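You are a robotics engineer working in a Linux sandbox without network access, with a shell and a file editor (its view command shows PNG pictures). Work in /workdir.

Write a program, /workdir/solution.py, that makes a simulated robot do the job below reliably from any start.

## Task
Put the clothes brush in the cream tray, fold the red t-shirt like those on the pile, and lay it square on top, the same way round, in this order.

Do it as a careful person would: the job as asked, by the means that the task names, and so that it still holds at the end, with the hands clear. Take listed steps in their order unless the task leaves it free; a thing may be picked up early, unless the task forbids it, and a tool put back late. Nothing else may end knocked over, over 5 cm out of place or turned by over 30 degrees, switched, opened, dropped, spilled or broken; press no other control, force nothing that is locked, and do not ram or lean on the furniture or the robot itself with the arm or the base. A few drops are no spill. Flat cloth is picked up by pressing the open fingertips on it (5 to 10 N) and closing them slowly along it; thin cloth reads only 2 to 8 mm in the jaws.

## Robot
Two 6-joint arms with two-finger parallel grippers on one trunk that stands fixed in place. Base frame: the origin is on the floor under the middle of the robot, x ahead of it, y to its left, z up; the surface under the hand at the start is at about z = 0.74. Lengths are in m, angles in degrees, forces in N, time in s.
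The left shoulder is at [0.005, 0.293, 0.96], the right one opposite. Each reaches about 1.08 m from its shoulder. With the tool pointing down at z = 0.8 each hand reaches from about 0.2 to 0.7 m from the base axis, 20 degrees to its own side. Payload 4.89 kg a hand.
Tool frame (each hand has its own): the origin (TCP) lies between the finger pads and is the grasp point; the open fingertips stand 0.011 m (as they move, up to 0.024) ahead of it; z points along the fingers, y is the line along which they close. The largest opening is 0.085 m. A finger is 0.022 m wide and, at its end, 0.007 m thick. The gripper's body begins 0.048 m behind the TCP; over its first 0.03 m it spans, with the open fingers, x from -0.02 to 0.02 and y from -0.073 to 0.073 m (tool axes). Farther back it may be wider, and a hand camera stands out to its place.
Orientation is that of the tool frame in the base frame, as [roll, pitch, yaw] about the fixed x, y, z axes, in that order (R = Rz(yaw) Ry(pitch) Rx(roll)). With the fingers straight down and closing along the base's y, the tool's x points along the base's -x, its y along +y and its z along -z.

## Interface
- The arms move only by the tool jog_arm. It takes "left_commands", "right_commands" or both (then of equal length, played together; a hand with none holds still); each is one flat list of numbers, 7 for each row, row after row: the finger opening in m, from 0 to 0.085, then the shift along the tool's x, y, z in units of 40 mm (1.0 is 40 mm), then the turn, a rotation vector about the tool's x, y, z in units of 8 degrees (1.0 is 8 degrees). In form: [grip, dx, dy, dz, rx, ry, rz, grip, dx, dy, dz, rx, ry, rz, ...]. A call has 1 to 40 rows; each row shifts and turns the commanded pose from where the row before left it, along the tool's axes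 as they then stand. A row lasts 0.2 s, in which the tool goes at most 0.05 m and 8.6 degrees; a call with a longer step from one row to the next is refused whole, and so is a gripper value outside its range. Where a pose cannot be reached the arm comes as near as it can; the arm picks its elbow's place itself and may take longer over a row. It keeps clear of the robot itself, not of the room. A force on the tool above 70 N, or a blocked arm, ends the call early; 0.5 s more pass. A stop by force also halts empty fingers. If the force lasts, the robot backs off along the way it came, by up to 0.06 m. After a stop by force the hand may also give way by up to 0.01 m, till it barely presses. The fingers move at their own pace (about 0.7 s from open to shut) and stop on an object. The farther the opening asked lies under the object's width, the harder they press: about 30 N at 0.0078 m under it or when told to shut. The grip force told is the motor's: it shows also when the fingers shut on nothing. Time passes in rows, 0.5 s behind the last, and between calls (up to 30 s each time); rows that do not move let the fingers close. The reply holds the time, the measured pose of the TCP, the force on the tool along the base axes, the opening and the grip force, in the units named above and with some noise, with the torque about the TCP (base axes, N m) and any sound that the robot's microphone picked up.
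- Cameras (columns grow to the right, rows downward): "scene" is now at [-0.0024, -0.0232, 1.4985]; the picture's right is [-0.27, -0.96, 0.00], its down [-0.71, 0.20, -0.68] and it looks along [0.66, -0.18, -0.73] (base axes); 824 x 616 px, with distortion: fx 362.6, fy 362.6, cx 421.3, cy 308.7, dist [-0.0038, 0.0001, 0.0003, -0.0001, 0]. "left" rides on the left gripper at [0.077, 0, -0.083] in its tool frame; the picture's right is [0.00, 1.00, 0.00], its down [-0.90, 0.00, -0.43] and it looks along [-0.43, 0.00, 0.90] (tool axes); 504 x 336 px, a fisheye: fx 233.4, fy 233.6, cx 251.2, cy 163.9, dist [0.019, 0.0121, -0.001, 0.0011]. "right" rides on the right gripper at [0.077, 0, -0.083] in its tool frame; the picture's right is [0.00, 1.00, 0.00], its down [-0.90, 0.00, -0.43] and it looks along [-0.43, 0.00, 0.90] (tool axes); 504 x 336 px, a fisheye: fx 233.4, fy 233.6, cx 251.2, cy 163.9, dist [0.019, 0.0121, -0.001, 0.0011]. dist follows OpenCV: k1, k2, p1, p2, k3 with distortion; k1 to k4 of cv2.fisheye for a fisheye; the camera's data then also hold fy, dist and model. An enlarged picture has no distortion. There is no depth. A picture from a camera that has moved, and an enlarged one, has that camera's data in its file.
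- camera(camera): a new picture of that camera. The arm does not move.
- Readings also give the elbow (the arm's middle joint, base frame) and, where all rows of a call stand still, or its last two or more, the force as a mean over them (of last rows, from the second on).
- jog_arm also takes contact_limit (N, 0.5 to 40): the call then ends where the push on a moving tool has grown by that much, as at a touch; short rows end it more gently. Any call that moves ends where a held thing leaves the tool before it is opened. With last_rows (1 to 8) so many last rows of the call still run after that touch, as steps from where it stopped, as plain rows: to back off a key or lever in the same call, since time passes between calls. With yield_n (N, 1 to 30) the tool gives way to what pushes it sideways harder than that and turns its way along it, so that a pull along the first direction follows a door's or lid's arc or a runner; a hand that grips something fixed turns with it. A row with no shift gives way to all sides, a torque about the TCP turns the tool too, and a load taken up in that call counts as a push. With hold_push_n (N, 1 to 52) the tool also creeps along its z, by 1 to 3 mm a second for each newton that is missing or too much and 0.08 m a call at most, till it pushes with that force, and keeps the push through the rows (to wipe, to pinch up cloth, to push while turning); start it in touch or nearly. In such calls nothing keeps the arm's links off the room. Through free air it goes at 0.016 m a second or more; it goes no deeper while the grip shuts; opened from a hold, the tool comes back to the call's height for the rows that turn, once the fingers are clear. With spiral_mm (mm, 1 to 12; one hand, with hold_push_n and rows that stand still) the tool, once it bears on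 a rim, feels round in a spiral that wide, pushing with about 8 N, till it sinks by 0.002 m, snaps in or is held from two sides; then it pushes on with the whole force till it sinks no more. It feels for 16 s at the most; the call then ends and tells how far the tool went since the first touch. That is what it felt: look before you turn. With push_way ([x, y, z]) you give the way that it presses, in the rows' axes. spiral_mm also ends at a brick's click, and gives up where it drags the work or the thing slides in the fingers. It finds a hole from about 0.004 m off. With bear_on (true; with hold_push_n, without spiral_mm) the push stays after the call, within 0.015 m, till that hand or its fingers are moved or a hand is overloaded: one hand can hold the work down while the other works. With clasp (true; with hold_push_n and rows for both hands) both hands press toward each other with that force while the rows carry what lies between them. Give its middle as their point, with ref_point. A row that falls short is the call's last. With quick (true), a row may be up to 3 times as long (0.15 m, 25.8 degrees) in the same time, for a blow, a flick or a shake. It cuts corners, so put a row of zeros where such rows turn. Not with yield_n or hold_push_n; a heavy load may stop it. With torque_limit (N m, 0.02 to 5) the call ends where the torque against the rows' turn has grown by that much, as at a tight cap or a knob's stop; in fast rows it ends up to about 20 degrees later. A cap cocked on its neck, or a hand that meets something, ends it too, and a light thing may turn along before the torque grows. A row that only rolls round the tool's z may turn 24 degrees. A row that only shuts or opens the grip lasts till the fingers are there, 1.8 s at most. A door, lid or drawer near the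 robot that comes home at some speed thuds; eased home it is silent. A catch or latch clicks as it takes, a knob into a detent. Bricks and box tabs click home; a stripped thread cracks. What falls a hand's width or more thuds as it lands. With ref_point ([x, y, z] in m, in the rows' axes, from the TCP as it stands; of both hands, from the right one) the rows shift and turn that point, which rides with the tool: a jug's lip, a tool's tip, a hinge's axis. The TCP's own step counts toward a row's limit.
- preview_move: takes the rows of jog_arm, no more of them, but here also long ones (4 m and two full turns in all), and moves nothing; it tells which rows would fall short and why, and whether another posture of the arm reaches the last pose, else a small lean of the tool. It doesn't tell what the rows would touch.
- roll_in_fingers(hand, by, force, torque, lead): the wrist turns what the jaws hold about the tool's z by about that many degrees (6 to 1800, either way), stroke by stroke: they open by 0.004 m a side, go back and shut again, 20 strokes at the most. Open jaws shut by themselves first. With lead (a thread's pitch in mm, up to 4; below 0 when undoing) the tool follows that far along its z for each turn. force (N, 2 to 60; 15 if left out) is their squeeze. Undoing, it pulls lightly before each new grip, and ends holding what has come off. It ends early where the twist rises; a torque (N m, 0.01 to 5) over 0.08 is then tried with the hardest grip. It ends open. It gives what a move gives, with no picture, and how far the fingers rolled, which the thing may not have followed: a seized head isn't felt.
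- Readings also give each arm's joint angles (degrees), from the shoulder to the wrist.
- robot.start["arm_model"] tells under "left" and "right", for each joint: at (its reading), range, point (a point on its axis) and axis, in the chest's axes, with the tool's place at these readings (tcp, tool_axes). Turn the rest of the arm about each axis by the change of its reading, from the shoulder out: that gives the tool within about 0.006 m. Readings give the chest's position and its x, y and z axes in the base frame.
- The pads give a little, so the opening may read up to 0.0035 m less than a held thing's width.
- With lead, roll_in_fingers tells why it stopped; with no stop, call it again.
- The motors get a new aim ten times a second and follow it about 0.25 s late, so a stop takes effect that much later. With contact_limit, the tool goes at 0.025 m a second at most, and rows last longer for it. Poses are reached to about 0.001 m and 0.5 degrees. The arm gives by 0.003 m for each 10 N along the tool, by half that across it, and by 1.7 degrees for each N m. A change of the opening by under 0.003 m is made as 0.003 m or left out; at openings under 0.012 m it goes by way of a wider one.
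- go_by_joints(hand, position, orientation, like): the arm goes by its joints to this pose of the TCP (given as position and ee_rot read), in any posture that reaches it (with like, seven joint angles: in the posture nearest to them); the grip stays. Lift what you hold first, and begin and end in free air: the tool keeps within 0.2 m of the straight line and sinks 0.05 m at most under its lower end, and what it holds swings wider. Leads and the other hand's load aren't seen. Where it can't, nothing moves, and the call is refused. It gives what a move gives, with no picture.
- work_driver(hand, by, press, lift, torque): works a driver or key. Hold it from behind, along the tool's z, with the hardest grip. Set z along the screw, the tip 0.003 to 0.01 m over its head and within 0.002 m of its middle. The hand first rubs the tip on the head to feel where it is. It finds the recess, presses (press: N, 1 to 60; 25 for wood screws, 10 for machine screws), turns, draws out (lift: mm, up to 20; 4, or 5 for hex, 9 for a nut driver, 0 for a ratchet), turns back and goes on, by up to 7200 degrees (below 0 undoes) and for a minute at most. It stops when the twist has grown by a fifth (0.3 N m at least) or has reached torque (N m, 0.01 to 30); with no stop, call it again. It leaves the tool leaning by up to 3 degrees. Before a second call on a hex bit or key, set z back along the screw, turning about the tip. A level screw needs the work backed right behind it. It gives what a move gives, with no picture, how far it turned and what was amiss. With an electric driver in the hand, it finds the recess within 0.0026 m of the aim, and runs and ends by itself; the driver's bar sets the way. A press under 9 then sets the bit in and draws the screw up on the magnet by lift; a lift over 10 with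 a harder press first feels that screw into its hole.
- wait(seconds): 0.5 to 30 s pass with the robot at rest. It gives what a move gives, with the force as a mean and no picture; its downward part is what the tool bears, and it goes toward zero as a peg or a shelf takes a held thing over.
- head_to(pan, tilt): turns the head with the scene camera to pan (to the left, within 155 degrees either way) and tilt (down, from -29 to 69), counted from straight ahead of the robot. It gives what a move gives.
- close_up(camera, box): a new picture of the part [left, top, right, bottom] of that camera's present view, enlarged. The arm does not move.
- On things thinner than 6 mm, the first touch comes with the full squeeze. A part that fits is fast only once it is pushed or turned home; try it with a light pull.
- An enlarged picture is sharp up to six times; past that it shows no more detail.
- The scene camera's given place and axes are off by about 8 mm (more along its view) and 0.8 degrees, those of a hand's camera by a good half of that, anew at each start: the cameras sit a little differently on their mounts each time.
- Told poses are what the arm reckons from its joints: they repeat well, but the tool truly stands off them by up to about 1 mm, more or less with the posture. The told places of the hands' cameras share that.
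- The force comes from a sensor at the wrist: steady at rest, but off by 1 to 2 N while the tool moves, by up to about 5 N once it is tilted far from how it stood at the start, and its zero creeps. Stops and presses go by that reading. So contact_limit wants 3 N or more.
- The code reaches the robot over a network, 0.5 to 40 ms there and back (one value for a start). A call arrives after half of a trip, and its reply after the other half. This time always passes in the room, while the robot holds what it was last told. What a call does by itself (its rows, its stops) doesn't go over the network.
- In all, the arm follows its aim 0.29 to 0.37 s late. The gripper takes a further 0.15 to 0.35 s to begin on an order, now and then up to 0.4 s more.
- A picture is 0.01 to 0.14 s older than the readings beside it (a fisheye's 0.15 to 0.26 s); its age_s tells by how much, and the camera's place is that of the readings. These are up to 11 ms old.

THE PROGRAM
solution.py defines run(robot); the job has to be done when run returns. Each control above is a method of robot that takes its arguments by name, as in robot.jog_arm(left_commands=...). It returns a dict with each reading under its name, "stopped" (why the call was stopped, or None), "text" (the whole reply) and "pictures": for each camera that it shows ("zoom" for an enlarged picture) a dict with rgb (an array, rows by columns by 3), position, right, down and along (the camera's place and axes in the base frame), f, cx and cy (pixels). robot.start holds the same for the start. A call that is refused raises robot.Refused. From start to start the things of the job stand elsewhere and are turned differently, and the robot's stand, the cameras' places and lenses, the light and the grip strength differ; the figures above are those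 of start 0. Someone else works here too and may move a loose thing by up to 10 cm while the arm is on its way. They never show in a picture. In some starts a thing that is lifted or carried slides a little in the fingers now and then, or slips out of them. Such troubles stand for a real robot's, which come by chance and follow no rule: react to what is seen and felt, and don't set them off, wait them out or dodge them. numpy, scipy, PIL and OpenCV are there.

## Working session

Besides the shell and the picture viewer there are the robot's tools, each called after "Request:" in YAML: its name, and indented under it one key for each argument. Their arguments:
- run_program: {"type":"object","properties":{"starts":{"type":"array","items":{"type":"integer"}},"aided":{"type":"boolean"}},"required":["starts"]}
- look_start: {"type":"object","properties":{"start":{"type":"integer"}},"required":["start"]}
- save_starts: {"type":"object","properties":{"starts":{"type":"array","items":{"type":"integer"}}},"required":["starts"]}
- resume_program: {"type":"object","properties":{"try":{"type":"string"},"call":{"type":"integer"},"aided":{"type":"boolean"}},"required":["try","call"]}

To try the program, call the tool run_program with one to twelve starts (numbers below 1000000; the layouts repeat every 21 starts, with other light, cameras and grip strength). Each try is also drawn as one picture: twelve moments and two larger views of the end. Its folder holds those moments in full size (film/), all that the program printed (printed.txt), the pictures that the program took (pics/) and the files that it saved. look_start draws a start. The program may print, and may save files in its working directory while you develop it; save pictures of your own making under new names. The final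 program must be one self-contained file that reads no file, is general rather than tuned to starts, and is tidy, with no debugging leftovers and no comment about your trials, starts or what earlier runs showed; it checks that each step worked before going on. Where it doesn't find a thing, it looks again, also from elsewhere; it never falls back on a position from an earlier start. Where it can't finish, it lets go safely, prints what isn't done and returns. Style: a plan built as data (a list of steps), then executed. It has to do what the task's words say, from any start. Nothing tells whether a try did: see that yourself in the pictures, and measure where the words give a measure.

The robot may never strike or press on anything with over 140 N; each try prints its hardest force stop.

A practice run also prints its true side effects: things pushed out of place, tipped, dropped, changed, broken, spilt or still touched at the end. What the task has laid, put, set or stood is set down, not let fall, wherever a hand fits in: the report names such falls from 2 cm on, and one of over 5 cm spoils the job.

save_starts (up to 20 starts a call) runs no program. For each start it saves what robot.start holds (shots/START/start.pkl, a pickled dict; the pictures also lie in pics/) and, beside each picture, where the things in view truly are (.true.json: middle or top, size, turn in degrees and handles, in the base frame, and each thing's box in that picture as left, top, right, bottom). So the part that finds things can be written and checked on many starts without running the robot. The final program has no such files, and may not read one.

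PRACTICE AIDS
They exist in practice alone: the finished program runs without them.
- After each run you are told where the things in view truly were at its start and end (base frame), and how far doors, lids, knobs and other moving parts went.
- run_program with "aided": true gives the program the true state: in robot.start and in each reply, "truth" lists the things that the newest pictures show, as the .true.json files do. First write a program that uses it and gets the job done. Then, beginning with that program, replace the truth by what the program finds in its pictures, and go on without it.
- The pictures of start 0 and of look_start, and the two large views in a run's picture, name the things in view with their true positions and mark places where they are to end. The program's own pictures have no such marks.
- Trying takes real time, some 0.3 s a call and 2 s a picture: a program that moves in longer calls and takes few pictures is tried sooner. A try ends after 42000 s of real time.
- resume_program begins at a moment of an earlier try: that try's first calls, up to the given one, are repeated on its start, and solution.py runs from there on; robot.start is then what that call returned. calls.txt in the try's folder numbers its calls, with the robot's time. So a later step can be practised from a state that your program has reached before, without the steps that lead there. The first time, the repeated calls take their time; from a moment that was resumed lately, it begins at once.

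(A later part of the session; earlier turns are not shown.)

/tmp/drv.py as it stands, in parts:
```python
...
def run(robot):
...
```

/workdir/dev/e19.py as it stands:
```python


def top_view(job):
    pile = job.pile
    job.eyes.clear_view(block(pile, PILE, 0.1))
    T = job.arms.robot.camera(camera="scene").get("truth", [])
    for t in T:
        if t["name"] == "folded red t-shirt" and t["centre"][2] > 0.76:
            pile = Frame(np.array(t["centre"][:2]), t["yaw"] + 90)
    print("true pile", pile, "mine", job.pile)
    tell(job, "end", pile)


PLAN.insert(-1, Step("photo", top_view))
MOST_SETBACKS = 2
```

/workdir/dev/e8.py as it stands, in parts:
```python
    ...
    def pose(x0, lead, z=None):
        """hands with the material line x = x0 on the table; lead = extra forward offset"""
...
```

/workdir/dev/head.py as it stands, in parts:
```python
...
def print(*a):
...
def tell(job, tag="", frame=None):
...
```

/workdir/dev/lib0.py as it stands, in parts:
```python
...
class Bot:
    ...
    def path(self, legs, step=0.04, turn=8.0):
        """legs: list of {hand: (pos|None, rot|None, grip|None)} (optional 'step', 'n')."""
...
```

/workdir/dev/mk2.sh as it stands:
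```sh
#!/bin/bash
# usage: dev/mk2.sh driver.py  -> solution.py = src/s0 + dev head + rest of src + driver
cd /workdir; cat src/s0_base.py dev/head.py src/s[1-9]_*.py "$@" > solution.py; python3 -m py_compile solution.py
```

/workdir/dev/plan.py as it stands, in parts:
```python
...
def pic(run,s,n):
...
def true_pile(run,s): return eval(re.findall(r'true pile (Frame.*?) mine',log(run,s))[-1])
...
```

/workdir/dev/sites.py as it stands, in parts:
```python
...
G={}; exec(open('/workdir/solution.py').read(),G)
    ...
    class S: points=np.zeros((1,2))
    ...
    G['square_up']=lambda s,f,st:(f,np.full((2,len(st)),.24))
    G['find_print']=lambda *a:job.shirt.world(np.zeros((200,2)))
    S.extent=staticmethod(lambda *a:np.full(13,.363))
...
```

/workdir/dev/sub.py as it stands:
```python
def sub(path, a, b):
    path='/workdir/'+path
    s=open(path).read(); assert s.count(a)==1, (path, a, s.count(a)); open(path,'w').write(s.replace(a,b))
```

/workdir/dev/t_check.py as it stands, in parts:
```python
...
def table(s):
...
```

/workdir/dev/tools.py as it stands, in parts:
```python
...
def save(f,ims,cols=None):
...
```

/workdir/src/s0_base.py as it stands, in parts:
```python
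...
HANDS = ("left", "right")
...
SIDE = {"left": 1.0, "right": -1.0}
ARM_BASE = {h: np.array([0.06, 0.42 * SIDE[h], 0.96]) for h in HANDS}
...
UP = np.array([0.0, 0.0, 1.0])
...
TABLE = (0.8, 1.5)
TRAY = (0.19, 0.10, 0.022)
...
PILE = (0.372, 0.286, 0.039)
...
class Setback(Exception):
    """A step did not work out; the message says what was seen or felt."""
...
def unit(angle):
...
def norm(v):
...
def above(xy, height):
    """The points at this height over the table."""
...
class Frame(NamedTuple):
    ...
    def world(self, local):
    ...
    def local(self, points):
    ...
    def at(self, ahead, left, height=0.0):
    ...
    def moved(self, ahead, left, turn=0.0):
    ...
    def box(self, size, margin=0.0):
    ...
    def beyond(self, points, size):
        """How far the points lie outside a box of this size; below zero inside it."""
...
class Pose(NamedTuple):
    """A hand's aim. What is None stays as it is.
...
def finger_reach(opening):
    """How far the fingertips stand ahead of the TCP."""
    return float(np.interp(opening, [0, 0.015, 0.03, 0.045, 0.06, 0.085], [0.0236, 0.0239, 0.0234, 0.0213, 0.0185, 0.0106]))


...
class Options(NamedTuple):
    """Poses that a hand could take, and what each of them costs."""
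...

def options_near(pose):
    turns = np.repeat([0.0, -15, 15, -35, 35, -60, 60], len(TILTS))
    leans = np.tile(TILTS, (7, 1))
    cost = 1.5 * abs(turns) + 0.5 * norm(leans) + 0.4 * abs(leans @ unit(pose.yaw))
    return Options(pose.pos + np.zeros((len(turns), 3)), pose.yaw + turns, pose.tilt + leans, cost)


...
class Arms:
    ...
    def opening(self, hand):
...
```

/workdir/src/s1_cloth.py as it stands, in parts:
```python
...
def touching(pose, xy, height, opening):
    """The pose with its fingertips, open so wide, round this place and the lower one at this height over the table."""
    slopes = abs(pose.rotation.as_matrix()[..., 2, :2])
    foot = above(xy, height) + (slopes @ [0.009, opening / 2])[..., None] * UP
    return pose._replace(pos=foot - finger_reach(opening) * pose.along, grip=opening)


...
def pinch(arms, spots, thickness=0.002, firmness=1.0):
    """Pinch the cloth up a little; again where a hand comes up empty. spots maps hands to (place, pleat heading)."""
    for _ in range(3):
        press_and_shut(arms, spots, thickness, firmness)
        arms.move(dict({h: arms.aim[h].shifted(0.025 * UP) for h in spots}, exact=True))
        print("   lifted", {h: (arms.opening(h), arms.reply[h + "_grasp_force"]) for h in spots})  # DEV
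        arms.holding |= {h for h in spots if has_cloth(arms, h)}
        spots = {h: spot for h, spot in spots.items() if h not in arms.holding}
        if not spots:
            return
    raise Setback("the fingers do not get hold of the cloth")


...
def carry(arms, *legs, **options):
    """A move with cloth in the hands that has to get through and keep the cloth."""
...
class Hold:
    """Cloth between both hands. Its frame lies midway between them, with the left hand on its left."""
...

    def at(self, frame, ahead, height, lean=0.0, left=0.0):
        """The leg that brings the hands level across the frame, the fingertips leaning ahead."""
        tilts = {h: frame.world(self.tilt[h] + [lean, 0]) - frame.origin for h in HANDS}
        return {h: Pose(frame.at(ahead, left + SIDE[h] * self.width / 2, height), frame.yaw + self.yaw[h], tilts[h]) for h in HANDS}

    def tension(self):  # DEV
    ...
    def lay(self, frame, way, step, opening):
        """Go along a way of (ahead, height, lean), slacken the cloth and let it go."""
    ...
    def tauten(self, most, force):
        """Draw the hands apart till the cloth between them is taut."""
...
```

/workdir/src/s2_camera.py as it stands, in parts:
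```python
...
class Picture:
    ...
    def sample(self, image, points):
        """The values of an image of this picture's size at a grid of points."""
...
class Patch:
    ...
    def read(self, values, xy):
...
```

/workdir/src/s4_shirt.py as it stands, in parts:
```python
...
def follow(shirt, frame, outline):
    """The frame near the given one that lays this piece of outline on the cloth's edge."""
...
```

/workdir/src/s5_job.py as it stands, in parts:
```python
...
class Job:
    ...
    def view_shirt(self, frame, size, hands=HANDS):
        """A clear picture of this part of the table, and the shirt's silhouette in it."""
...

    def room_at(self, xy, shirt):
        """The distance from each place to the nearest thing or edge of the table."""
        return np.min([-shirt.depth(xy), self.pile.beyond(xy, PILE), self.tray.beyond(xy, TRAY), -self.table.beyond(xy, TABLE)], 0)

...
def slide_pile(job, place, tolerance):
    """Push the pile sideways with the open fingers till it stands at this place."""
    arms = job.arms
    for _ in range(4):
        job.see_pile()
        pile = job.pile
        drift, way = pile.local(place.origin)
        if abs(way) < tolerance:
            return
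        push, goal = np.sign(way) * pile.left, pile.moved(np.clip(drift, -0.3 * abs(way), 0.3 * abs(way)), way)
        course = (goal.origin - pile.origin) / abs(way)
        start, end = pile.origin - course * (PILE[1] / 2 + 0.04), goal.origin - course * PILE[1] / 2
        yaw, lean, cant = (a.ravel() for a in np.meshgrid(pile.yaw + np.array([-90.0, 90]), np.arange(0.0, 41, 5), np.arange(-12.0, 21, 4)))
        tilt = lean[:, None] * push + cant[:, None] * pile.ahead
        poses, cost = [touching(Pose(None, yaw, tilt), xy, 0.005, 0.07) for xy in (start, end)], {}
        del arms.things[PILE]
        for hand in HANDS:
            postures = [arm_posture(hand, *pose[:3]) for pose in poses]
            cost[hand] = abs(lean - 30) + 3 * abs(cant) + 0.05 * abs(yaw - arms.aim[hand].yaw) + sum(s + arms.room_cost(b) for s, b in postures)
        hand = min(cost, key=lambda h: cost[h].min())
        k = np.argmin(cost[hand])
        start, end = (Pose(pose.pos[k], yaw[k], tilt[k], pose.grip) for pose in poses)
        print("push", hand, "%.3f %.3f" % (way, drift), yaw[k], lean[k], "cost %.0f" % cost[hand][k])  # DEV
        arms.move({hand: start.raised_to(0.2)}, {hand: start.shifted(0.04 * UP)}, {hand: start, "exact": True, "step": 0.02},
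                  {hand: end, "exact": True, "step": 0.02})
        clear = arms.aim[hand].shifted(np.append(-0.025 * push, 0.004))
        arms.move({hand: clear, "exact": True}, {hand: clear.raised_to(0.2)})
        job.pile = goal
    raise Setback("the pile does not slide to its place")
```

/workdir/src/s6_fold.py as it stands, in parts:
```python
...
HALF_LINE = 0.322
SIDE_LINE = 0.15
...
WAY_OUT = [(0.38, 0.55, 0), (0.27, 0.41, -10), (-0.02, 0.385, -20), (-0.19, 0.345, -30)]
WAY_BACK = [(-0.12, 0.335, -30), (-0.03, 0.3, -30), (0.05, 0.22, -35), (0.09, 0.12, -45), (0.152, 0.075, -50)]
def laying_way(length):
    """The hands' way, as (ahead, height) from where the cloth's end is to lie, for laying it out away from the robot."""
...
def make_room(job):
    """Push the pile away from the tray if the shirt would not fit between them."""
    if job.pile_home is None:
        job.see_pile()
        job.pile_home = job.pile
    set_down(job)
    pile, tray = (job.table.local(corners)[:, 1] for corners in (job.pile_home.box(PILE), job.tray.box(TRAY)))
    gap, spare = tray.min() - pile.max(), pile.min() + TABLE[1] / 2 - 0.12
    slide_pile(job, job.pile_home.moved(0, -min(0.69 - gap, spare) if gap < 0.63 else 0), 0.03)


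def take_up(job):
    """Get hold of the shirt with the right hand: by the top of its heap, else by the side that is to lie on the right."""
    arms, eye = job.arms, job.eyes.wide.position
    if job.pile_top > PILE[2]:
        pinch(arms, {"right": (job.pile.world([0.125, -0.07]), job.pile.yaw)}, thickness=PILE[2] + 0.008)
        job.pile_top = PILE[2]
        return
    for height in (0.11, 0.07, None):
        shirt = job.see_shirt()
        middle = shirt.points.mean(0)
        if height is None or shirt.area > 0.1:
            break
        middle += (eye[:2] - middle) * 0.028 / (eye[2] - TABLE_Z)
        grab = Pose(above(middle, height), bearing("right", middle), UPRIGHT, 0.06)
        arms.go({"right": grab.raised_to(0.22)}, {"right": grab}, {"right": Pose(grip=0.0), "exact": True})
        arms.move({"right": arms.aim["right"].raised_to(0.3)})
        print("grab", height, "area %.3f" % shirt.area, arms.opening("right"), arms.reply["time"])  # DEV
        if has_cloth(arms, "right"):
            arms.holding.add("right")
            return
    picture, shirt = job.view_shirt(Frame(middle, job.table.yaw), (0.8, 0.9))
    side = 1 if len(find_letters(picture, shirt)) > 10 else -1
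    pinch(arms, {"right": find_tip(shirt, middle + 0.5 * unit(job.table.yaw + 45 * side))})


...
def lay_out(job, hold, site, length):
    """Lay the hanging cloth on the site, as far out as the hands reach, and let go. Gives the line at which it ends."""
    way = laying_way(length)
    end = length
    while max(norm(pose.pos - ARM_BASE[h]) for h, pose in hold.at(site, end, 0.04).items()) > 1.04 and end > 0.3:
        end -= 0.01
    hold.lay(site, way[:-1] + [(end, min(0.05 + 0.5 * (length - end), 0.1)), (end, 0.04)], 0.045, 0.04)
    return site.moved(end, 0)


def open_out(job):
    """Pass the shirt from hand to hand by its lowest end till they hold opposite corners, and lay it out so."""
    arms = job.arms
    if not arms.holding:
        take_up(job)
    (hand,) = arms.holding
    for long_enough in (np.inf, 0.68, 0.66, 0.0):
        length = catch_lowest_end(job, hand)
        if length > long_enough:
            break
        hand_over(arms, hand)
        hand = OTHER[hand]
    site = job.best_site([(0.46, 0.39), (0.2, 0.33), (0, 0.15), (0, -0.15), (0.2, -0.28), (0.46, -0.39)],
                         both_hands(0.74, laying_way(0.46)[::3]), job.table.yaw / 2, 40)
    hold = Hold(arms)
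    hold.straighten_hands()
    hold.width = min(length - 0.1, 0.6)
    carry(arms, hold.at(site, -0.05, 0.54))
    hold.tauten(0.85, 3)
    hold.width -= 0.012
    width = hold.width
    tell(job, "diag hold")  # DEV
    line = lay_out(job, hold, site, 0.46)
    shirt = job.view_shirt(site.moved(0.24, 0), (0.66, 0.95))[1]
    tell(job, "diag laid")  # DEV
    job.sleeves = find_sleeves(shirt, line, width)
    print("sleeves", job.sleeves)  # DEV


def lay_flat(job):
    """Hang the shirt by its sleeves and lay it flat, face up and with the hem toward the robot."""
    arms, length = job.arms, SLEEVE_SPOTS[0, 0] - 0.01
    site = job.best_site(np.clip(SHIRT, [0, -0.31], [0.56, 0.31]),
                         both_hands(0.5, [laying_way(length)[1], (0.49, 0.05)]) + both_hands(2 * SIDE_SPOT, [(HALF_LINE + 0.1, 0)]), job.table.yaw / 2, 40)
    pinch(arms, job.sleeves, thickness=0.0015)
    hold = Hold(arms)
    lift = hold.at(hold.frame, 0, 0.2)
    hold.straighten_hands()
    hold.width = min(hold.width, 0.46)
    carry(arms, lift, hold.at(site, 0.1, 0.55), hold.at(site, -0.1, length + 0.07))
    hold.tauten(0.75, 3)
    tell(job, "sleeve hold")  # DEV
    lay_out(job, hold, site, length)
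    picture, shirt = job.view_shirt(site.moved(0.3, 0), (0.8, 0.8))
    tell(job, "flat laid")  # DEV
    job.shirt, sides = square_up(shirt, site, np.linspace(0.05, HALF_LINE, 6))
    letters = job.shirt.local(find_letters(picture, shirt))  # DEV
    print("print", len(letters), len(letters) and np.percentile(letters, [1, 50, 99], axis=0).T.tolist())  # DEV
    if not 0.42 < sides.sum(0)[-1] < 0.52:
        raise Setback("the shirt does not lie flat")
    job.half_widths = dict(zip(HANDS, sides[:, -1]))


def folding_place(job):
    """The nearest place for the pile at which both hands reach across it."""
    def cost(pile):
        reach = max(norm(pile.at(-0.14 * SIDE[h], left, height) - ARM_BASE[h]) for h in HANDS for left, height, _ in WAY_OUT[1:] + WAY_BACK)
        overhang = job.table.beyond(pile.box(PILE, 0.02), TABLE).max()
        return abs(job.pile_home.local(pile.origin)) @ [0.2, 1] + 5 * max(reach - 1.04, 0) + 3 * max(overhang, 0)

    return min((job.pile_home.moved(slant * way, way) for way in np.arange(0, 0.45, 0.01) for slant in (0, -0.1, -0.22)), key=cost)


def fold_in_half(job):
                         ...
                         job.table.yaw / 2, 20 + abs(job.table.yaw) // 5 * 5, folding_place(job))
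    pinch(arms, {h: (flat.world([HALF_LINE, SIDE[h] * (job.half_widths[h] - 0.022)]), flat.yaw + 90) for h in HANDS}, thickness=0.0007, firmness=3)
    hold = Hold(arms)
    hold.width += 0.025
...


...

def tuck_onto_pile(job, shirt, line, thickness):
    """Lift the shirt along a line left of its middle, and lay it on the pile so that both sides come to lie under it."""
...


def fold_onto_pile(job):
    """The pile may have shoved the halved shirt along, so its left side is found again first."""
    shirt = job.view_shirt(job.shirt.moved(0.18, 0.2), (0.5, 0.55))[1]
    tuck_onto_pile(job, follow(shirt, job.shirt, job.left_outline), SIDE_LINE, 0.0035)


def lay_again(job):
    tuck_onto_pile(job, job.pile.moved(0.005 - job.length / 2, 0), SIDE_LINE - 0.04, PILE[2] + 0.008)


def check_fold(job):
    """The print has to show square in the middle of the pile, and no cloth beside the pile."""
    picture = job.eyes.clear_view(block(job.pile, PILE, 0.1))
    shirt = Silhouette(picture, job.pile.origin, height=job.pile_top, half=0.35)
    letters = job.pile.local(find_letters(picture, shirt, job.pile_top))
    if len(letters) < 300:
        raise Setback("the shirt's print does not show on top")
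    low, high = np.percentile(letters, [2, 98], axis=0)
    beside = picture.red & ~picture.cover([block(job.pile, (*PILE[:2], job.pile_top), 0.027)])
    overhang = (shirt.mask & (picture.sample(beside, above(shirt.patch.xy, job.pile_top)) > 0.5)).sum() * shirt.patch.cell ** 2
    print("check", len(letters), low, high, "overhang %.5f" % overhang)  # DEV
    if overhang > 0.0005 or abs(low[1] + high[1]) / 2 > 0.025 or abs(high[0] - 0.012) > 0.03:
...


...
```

View /tmp/m.png

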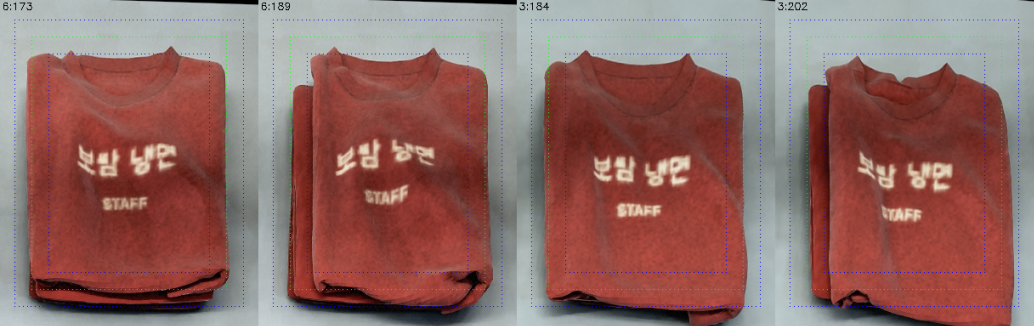

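```bash
cd /workdir; grep -h "^part[12]\|^turn" data/029/3/log.txt data/032/3/log.txt data/031/6/log.txt | cut -c1-190; python3 - <<'E'
import sys; sys.path.insert(0,'dev')
from sub import sub
s=open('src/s6_fold.py').read()
a=s.index("def tuck_onto_pile"); b=s.index("def check_fold")
s=s[:a]+'''def fold_onto_pile(job):
    """Lift the halved shirt along its left fold line, and lay it on the pile so that both sides come to lie under it."""
    arms, length = job.arms, job.length
    # The pile may have shoved the shirt along, so its left side is found again first.
    shirt = follow(job.view_shirt(job.shirt.moved(0.18, 0.2), (0.5, 0.55))[1], job.shirt, job.left_outline)
    job.pinch({"left": (shirt.world([0.025, SIDE_LINE]), shirt.yaw),
               "right": (shirt.world([min(length - 0.065, 0.65 - length), SIDE_LINE]), shirt.yaw + 180)}, thickness=0.0035, firmness=3)
    hold = Hold(arms)
    site = job.pile.moved(shirt.local(hold.frame.origin)[0] - length / 2 + 0.004, 0, 90)
    carry(arms, hold.at(hold.frame, 0, 0.1))
    hold.tauten(hold.width + 0.03, 5)
    out = [hold.at(site.moved(0, -0.005), *stop) for stop in WAY_OUT]
    carry(arms, hold.at(hold.frame, -0.09, 0.3), hold.at(hold.frame, -0.1, 0.48), out[0], step=0.04)
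    tell(job, "side hold w %.3f T %.1f" % (hold.width, hold.tension()), job.pile)  # DEV
    carry(arms, *out[1:], step=0.035)
    tell(job, "turn", job.pile)  # DEV
    hold.lay(site, WAY_BACK, 0.03, 0.025)
    job.pile_top = PILE[2] + 0.022


'''+s[b:]
s=s.replace("pinch(arms, ","job.pinch(")
s=s.replace("flat.yaw + 90) for h in HANDS}","flat.yaw - 90 * SIDE[h]) for h in HANDS}")
open('src/s6_fold.py','w').write(s)
sub('src/s1_cloth.py','''    """Pinch the cloth up a little; again where a hand comes up empty. spots maps hands to (place, pleat heading)."""''',
'''    """Pinch the cloth up a little; again, farther in, where a hand comes up empty.

    spots maps hands to a place and the heading into the cloth there, along which the pleat is to run.
    """''')
sub('src/s1_cloth.py','spots = {h: spot for h, spot in spots.items() if h not in arms.holding}','spots = {h: (xy + 0.008 * unit(heading), heading) for h, (xy, heading) in spots.items() if h not in arms.holding}')
sub('src/s1_cloth.py','''def at(self, frame, ahead, height, lean=0.0, left=0.0):''','''def at(self, frame, ahead, height, lean=0.0):''')
sub('src/s1_cloth.py','frame.at(ahead, left + SIDE[h] * self.width / 2, height)','frame.at(ahead, SIDE[h] * self.width / 2, height)')
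sub('src/s5_job.py','''    def room_at(self''','''    def pinch(self, spots, **details):
        if min(self.tray.beyond(xy, TRAY) for xy, _ in spots.values()) < 0.035:
            raise Setback("the cloth lies too near the tray to be pinched")
        pinch(self.arms, spots, **details)

    def room_at(self''')
sub('src/s0_base.py','''    return Options(pose.pos + np.zeros((len(turns), 3)), pose.yaw + turns, pose.tilt + leans, cost)''',
'''    turned = Pose(None, pose.yaw + turns, pose.tilt + leans)
    return Options(pose.pos + finger_reach(0) * (pose.along - turned.along), turned.yaw, turned.tilt, cost)''')
sub('src/s0_base.py','''def options_near(pose):
''','''def options_near(pose):
    """Poses turned and leant about the fingertips."""
''')
E
```

```text
part1 T 2.9 t 249.6 real 2137 | l [0.462, -0.59, 1.031] y-8 t[24.0, -68.0] F[2.7, -1.7, -2.2] o0.0052 g29.1 | r [0.733, -0.633, 1.026] y-8 t[-3.0, -28.0] F[-3.0, -0.9, -1.0] o0.0052 g28.8
part2 T 3.3 t 250.7 real 2157 | l [0.461, -0.591, 1.033] y-8 t[24.0, -68.0] F[3.0, -1.7, -1.8] o0.0052 g28.2 | r [0.731, -0.651, 1.039] y-8 t[-4.0, -28.0] F[-3.6, -0.5, -1.2] o0.0052 g28.6
turn t 250.4 real 404 | l [0.447, -0.5, 1.086] y-8 t[-4.0, -61.0] F[4.5, -1.9, -0.1] o0.0064 g8.2 | r [0.723, -0.539, 1.082] y-8 t[-4.0, -29.0] F[-5.9, -0.7, -2.0] o0.0048 g28.6
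turn t 281.2 real 1015 | l [0.452, -0.5, 1.042] y-8 t[4.0, -53.0] F[3.6, -1.6, -1.1] o0.0088 g22.0 | r [0.717, -0.539, 1.042] y-8 t[-4.0, -29.0] F[-4.3, -2.0, -1.5] o0.0088 g23.1
turn t 233.7 real 252 | l [0.534, -0.465, 1.085] y-7 t[34.0, -49.0] F[2.5, -1.5, 1.6] o0.0048 g2.9 | r [0.823, -0.498, 1.081] y-7 t[27.0, -33.0] F[-3.3, 0.4, -1.4] o0.0048 g27.8
turn t 262.3 real 753 | l [0.535, -0.462, 1.04] y-7 t[4.0, -53.0] F[2.9, -2.2, 2.6] o0.0064 g19.6 | r [0.817, -0.5, 1.045] y-7 t[-3.0, -30.0] F[-3.1, 0.3, -2.8] o0.0044 g27.0
```

```bash
cd /workdir; python3 - <<'E'
import sys; sys.path.insert(0,'dev')
from sub import sub
sub('src/s6_fold.py',"-min(0.69 - gap, spare) if gap < 0.63 else 0","-min(0.73 - gap, spare) if gap < 0.67 else 0")
sub('src/s6_fold.py','''    hold.lay(site, way[:-1] + [(end, min(0.05 + 0.5 * (length - end), 0.1)), (end, 0.04)], 0.045, 0.04)
''','''    floor = PILE[2] * any(job.pile.beyond(pose.pos, PILE) < 0.03 for pose in hold.at(site, end, 0).values())
    hold.lay(site, way[:-1] + [(end, floor + min(0.05 + 0.5 * (length - end), 0.1)), (end, floor + 0.04)], 0.045, 0.04)
''')
sub('src/s6_fold.py',"laying_way(0.46)[::3]), job.table.yaw / 2, 40)","laying_way(0.46)[::3]), 0, 60)")
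sub('src/s6_fold.py',"[(HALF_LINE + 0.1, 0)]), job.table.yaw / 2, 40)","[(HALF_LINE + 0.1, 0)]), 0, 60)")
sub('src/s6_fold.py',"5 * max(reach - 1.04, 0) + 3 * max(overhang, 0)","5 * max(reach - 1.06, 0) + 3 * max(overhang, 0)")
sub('src/s6_fold.py',"pile.box(PILE, 0.02), TABLE)","pile.box(PILE), TABLE)")
sub('src/s6_fold.py',"np.arange(0, 0.45, 0.01) for slant","np.arange(0, 0.55, 0.01) for slant")
sub('src/s6_fold.py',"pile.at(-0.14 * SIDE[h], left, height)","pile.at(-0.02 - 0.135 * SIDE[h], left, height)")
sub('dev/sites.py',"G['find_print']=","G['follow']=lambda s,f,o:f; S.patch=G['Patch']((0,0),.1,.01); S.depths=np.ones((20,20)); G['find_letters']=")
E
cat > dev/ds.sh <<'E'
#!/bin/bash
cd /workdir; sh dev/mk2.sh dev/e19.py; python3 dev/sites.py "$@" 2>&1 | sed -E 's/\|(hang|diag|sleeve|flat|half|halved|side|turn)//g; s/site /s/g; s/push (.)[a-z]* ([-0-9.]*) [-0-9.]* [-0-9.]* [-0-9.]* cost /\1\2 c/g' | cut -c1-200
E
sh dev/ds.sh 0 1 6 7 11 12 17 18
```

```text
0 t 147 s2|s24|s30|s27|s62|r0.400 c33|ov0.06,0.03|r-0.400 c4 {}
1 t 141 s16|s11|s107|s54|s102|r0.100 c23|ov-0.22,-0.23|r-0.100 c4 {}
6 t 148 r-0.161 c4|s15|s19|s38|s129|s118|r0.221 c24|ov-0.19,-0.16|r-0.060 c4 {}
7 t 179 r-0.079 c2|s14|s282|s92|s55|!!{'reach': 10, 'arms': 1}|!!{'reach': 5, 'arms': 1}|s120|r0.369 c21|!!{'reach': 1}|ov-0.09,0.27|r-0.290 c4 {}
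11 t 150 r-0.089 c3|s19|s13|s114|s141|s135|r0.339 c801|!!{'reach': 1}|ov0.06,-0.07|r-0.250 c4 {'arms': 1}
12 t 144 r-0.206 c4|s11|s1|s48|s23|s98|r0.206 c57|ov-0.08,-0.23 {}
17 t 141 l-0.139 c4|s22|s8|s41|s79|s146|r0.139 c34|ov-0.20,-0.17 {}
18 t 141 s13|s12|s59|s46|s82|r0.170 c34|ov-0.14,-0.21|l-0.170 c4 {}
```

View /tmp/m.png

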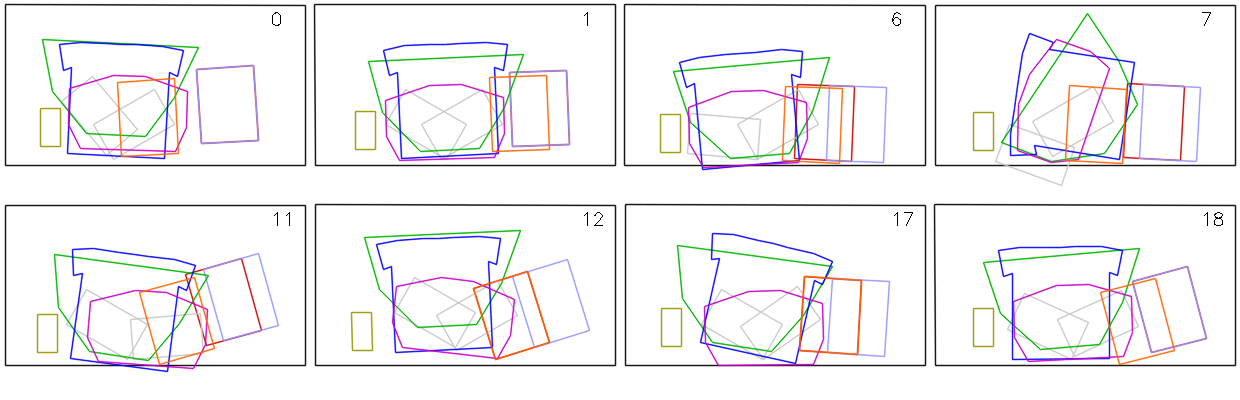

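```bash
cd /workdir; python3 - <<'E'
import sys; sys.path.insert(0,'dev')
from sub import sub
sub('src/s6_fold.py','''    slide_pile(job, job.pile_home.moved(0, -min(0.73 - gap, spare) if gap < 0.67 else 0), 0.03)''',
'''    way = min(0.72 - gap, spare) if gap < 0.67 else 0
    far_out = norm(job.pile_home.world([0, -PILE[1] / 2 - way]) - ARM_BASE["right"][:2]) > 0.88
    slide_pile(job, job.pile_home.moved(-0.3 * way * far_out, -way), 0.03)''')
sub('src/s5_job.py',"np.arange(-12.0, 21, 4)))","np.arange(-12.0, 33, 4)))\n        opening = np.minimum(0.07, 0.025 / np.sin(np.radians(abs(cant) + 1e-6)))")
sub('src/s5_job.py',"xy, 0.005, 0.07) for xy","xy, 0.005, opening) for xy")
sub('src/s5_job.py',"tilt[k], pose.grip) for pose in poses)","tilt[k], opening[k]) for pose in poses)")
sub('src/s5_job.py',"yaw[k], lean[k], \"cost","cant[k], lean[k], \"cost")
sub('src/s1_cloth.py',"(slopes @ [0.009, opening / 2])[..., None] * UP\n    return pose._replace(pos=foot - finger_reach(opening) * pose.along","(0.009 * slopes[..., 0] + opening / 2 * slopes[..., 1])[..., None] * UP\n    return pose._replace(pos=foot - finger_reach(opening)[..., None] * pose.along")
sub('src/s0_base.py',"return float(np.interp(opening, [0, 0.015, 0.03, 0.045, 0.06, 0.085], [0.0236, 0.0239, 0.0234, 0.0213, 0.0185, 0.0106]))","return np.interp(opening, [0, 0.015, 0.03, 0.045, 0.06, 0.085], [0.0236, 0.0239, 0.0234, 0.0213, 0.0185, 0.0106])")
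E
sh dev/ds.sh 11 12; grep '!!' /tmp/log11.txt
cat > dev/t_top.py <<'E'
import sys; sys.path.insert(0,'/workdir/dev')
from plan import *
ims=[]
for a in sys.argv[1:]:
    run,s,n=a.split(':'); p=pic(run,s,n); F=true_pile(run,s)
    x,l=np.meshgrid(np.arange(0.22,-0.24,-0.0025),np.arange(0.18,-0.18,-0.0025),indexing='ij'); g=above(F.world(np.stack([x,l],-1)),0.055)
    r,gr,b=(p.sample(c,g) for c in p.channels)
    sat=cv2.GaussianBlur(r-gr,(0,0),1.2); inner=(abs(l)<0.115)&(x>-0.15)&(x<0.075)
    letters=ndimage.binary_dilation(ndimage.binary_closing((gr>np.median(gr[inner])+0.8)&(abs(l)<0.1)&(abs(x+0.03)<0.07),iterations=6),iterations=5)
    grad=ndimage.gaussian_gradient_magnitude(r,1.2)
    use=inner&~letters
    print(a,'sat %.2f'%np.median(sat[inner]),'grad p50 %.3f p99 %.3f'%tuple(np.percentile(grad[use],[50,99])),(grad[use]>0.03).sum(),(grad[use]>0.05).sum())
    A=np.clip(128+(sat-np.median(sat[inner]))*250,0,255); B=np.clip(grad*3000,0,255)*(0.5+0.5*use)
    rgb=np.stack([p.sample(p.data['rgb'][...,c],g) for c in range(3)],-1)
    ims.append(np.vstack([rgb,np.dstack([A]*3),np.dstack([B]*3)]).astype(np.uint8))
tools.save('/tmp/m.png',ims,len(ims))
E
python3 dev/t_top.py 027:12:173 027:3:177 031:6:173 032:3:184 027:9:168 027:6:169 028:6:180 030:6:205 031:6:189 025:5:148
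```

```text
11 t 149 r-0.079 c3|s19|s13|s103|s139|s139|r0.329 c103|ov0.04,-0.08|r-0.250 c4 {'arms': 1}
12 t 144 r-0.206 c4|s11|s1|s48|s23|s98|r0.206 c57|ov-0.08,-0.23 {}
   !! arms [0.005 2.   ] t 137.39999999999998 [array([ 0.54, -0.06,  0.94]), array([0.77, 0.04, 0.89])]
027:12:173 sat 1.14 grad p50 0.016 p99 0.049 709 54
027:3:177 sat 1.07 grad p50 0.015 p99 0.045 618 27
031:6:173 sat 1.08 grad p50 0.018 p99 0.058 1092 138
032:3:184 sat 1.06 grad p50 0.016 p99 0.049 818 53
027:9:168 sat 1.07 grad p50 0.016 p99 0.053 662 85
027:6:169 sat 1.07 grad p50 0.019 p99 0.064 1304 227
028:6:180 sat 1.06 grad p50 0.021 p99 0.187 1667 391
030:6:205 sat 1.05 grad p50 0.020 p99 0.189 1682 310
031:6:189 sat 1.05 grad p50 0.021 p99 0.159 1903 539
025:5:148 sat 1.16 grad p50 0.019 p99 0.054 1268 116
```

View /tmp/m.png

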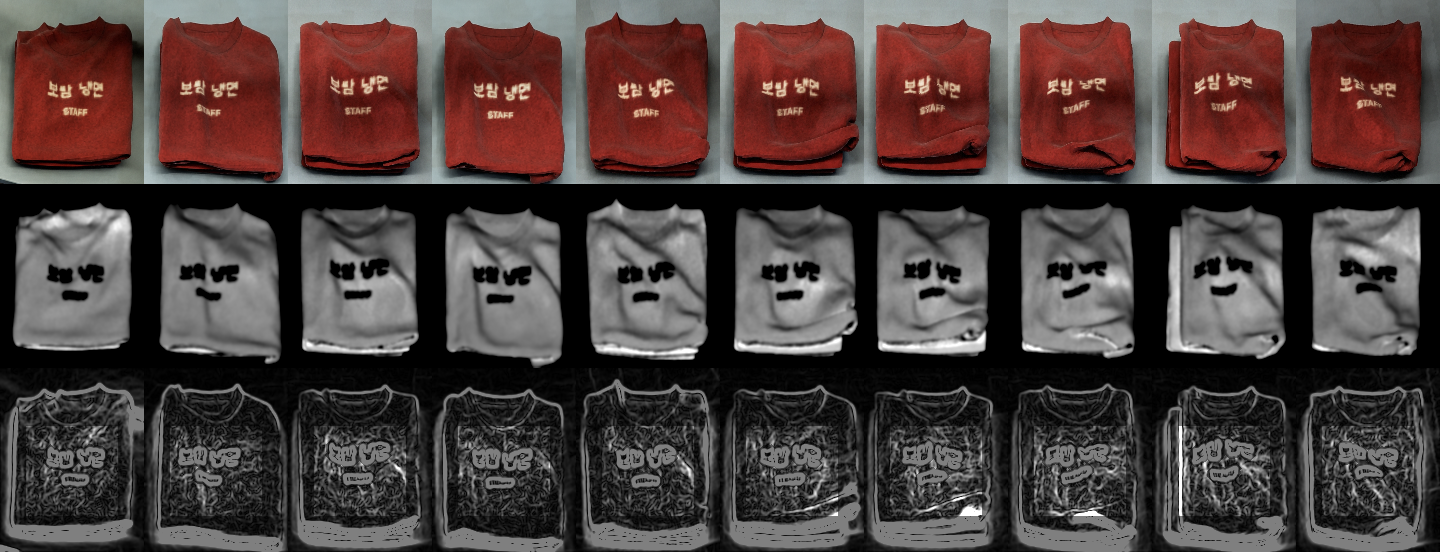

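```bash
cd /workdir && wc -l src/*.py && cat dev/mk2.sh dev/e19.py dev/head.py
```

```text
  380 src/s0_base.py
  119 src/s1_cloth.py
  178 src/s2_camera.py
  144 src/s3_find.py
   97 src/s4_shirt.py
  305 src/s5_job.py
  277 src/s6_fold.py
   58 src/s7_plan.py
 1558 total
#!/bin/bash
# usage: dev/mk2.sh driver.py  -> solution.py = src/s0 + dev head + rest of src + driver
cd /workdir; cat src/s0_base.py dev/head.py src/s[1-9]_*.py "$@" > solution.py; python3 -m py_compile solution.py


def top_view(job):
    pile = job.pile
    job.eyes.clear_view(block(pile, PILE, 0.1))
    T = job.arms.robot.camera(camera="scene").get("truth", [])
    for t in T:
        if t["name"] == "folded red t-shirt" and t["centre"][2] > 0.76:
            pile = Frame(np.array(t["centre"][:2]), t["yaw"] + 90)
    print("true pile", pile, "mine", job.pile)
    tell(job, "end", pile)


PLAN.insert(-1, Step("photo", top_view))
MOST_SETBACKS = 2


import time as _time
_print = print
_T0 = _time.time()
np.set_printoptions(legacy="1.25", precision=3, suppress=True)


def print(*a):
    with open("log.txt", "a") as f:
        _print(*a, file=f)


def truth(s, name):
    for t in s.get("truth", []):
        if t["name"] == name:
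            return t


def show(arms, tag=""):
    s = arms.reply
    print(tag, "t", s["time"], "real %.0f" % (_time.time() - _T0), *[f"| {h[0]} {np.round(s[h+'_position'],3).tolist()} y{arms.aim[h].yaw:.0f} t{np.round(arms.aim[h].tilt).tolist()} F{s[h+'_wrist_force']} o{s[h+'_opening']} g{s[h+'_grasp_force']}" for h in HANDS])


_move = Arms.move


def _logged(self, *legs, **kw):
    ok = _move(self, *legs, **kw)
    if not ok and "contact_limit" not in kw:
        print("STOPPED", self.reply["time"], str(self.reply["stopped"])[:120], [l[:200] for l in self.reply["text"].split("\n") if "row" in l])
    return ok


Arms.move = _logged


def tell(job, tag="", frame=None):
    t = truth(job.arms.robot.camera(camera="scene"), "red t-shirt")
    show(job.arms, tag)
    if t:
        P = np.array(t["own_corners"] + [t["neck"]])
        if frame is not None:
            P = np.c_[frame.local(P), P[:, 2] - TABLE_Z]
        print("     truth", P.round(3).tolist(), t["lies_open"], t["top_z"], frame.local(t["corners"]).round(3).tolist() if frame is not None else "")
```

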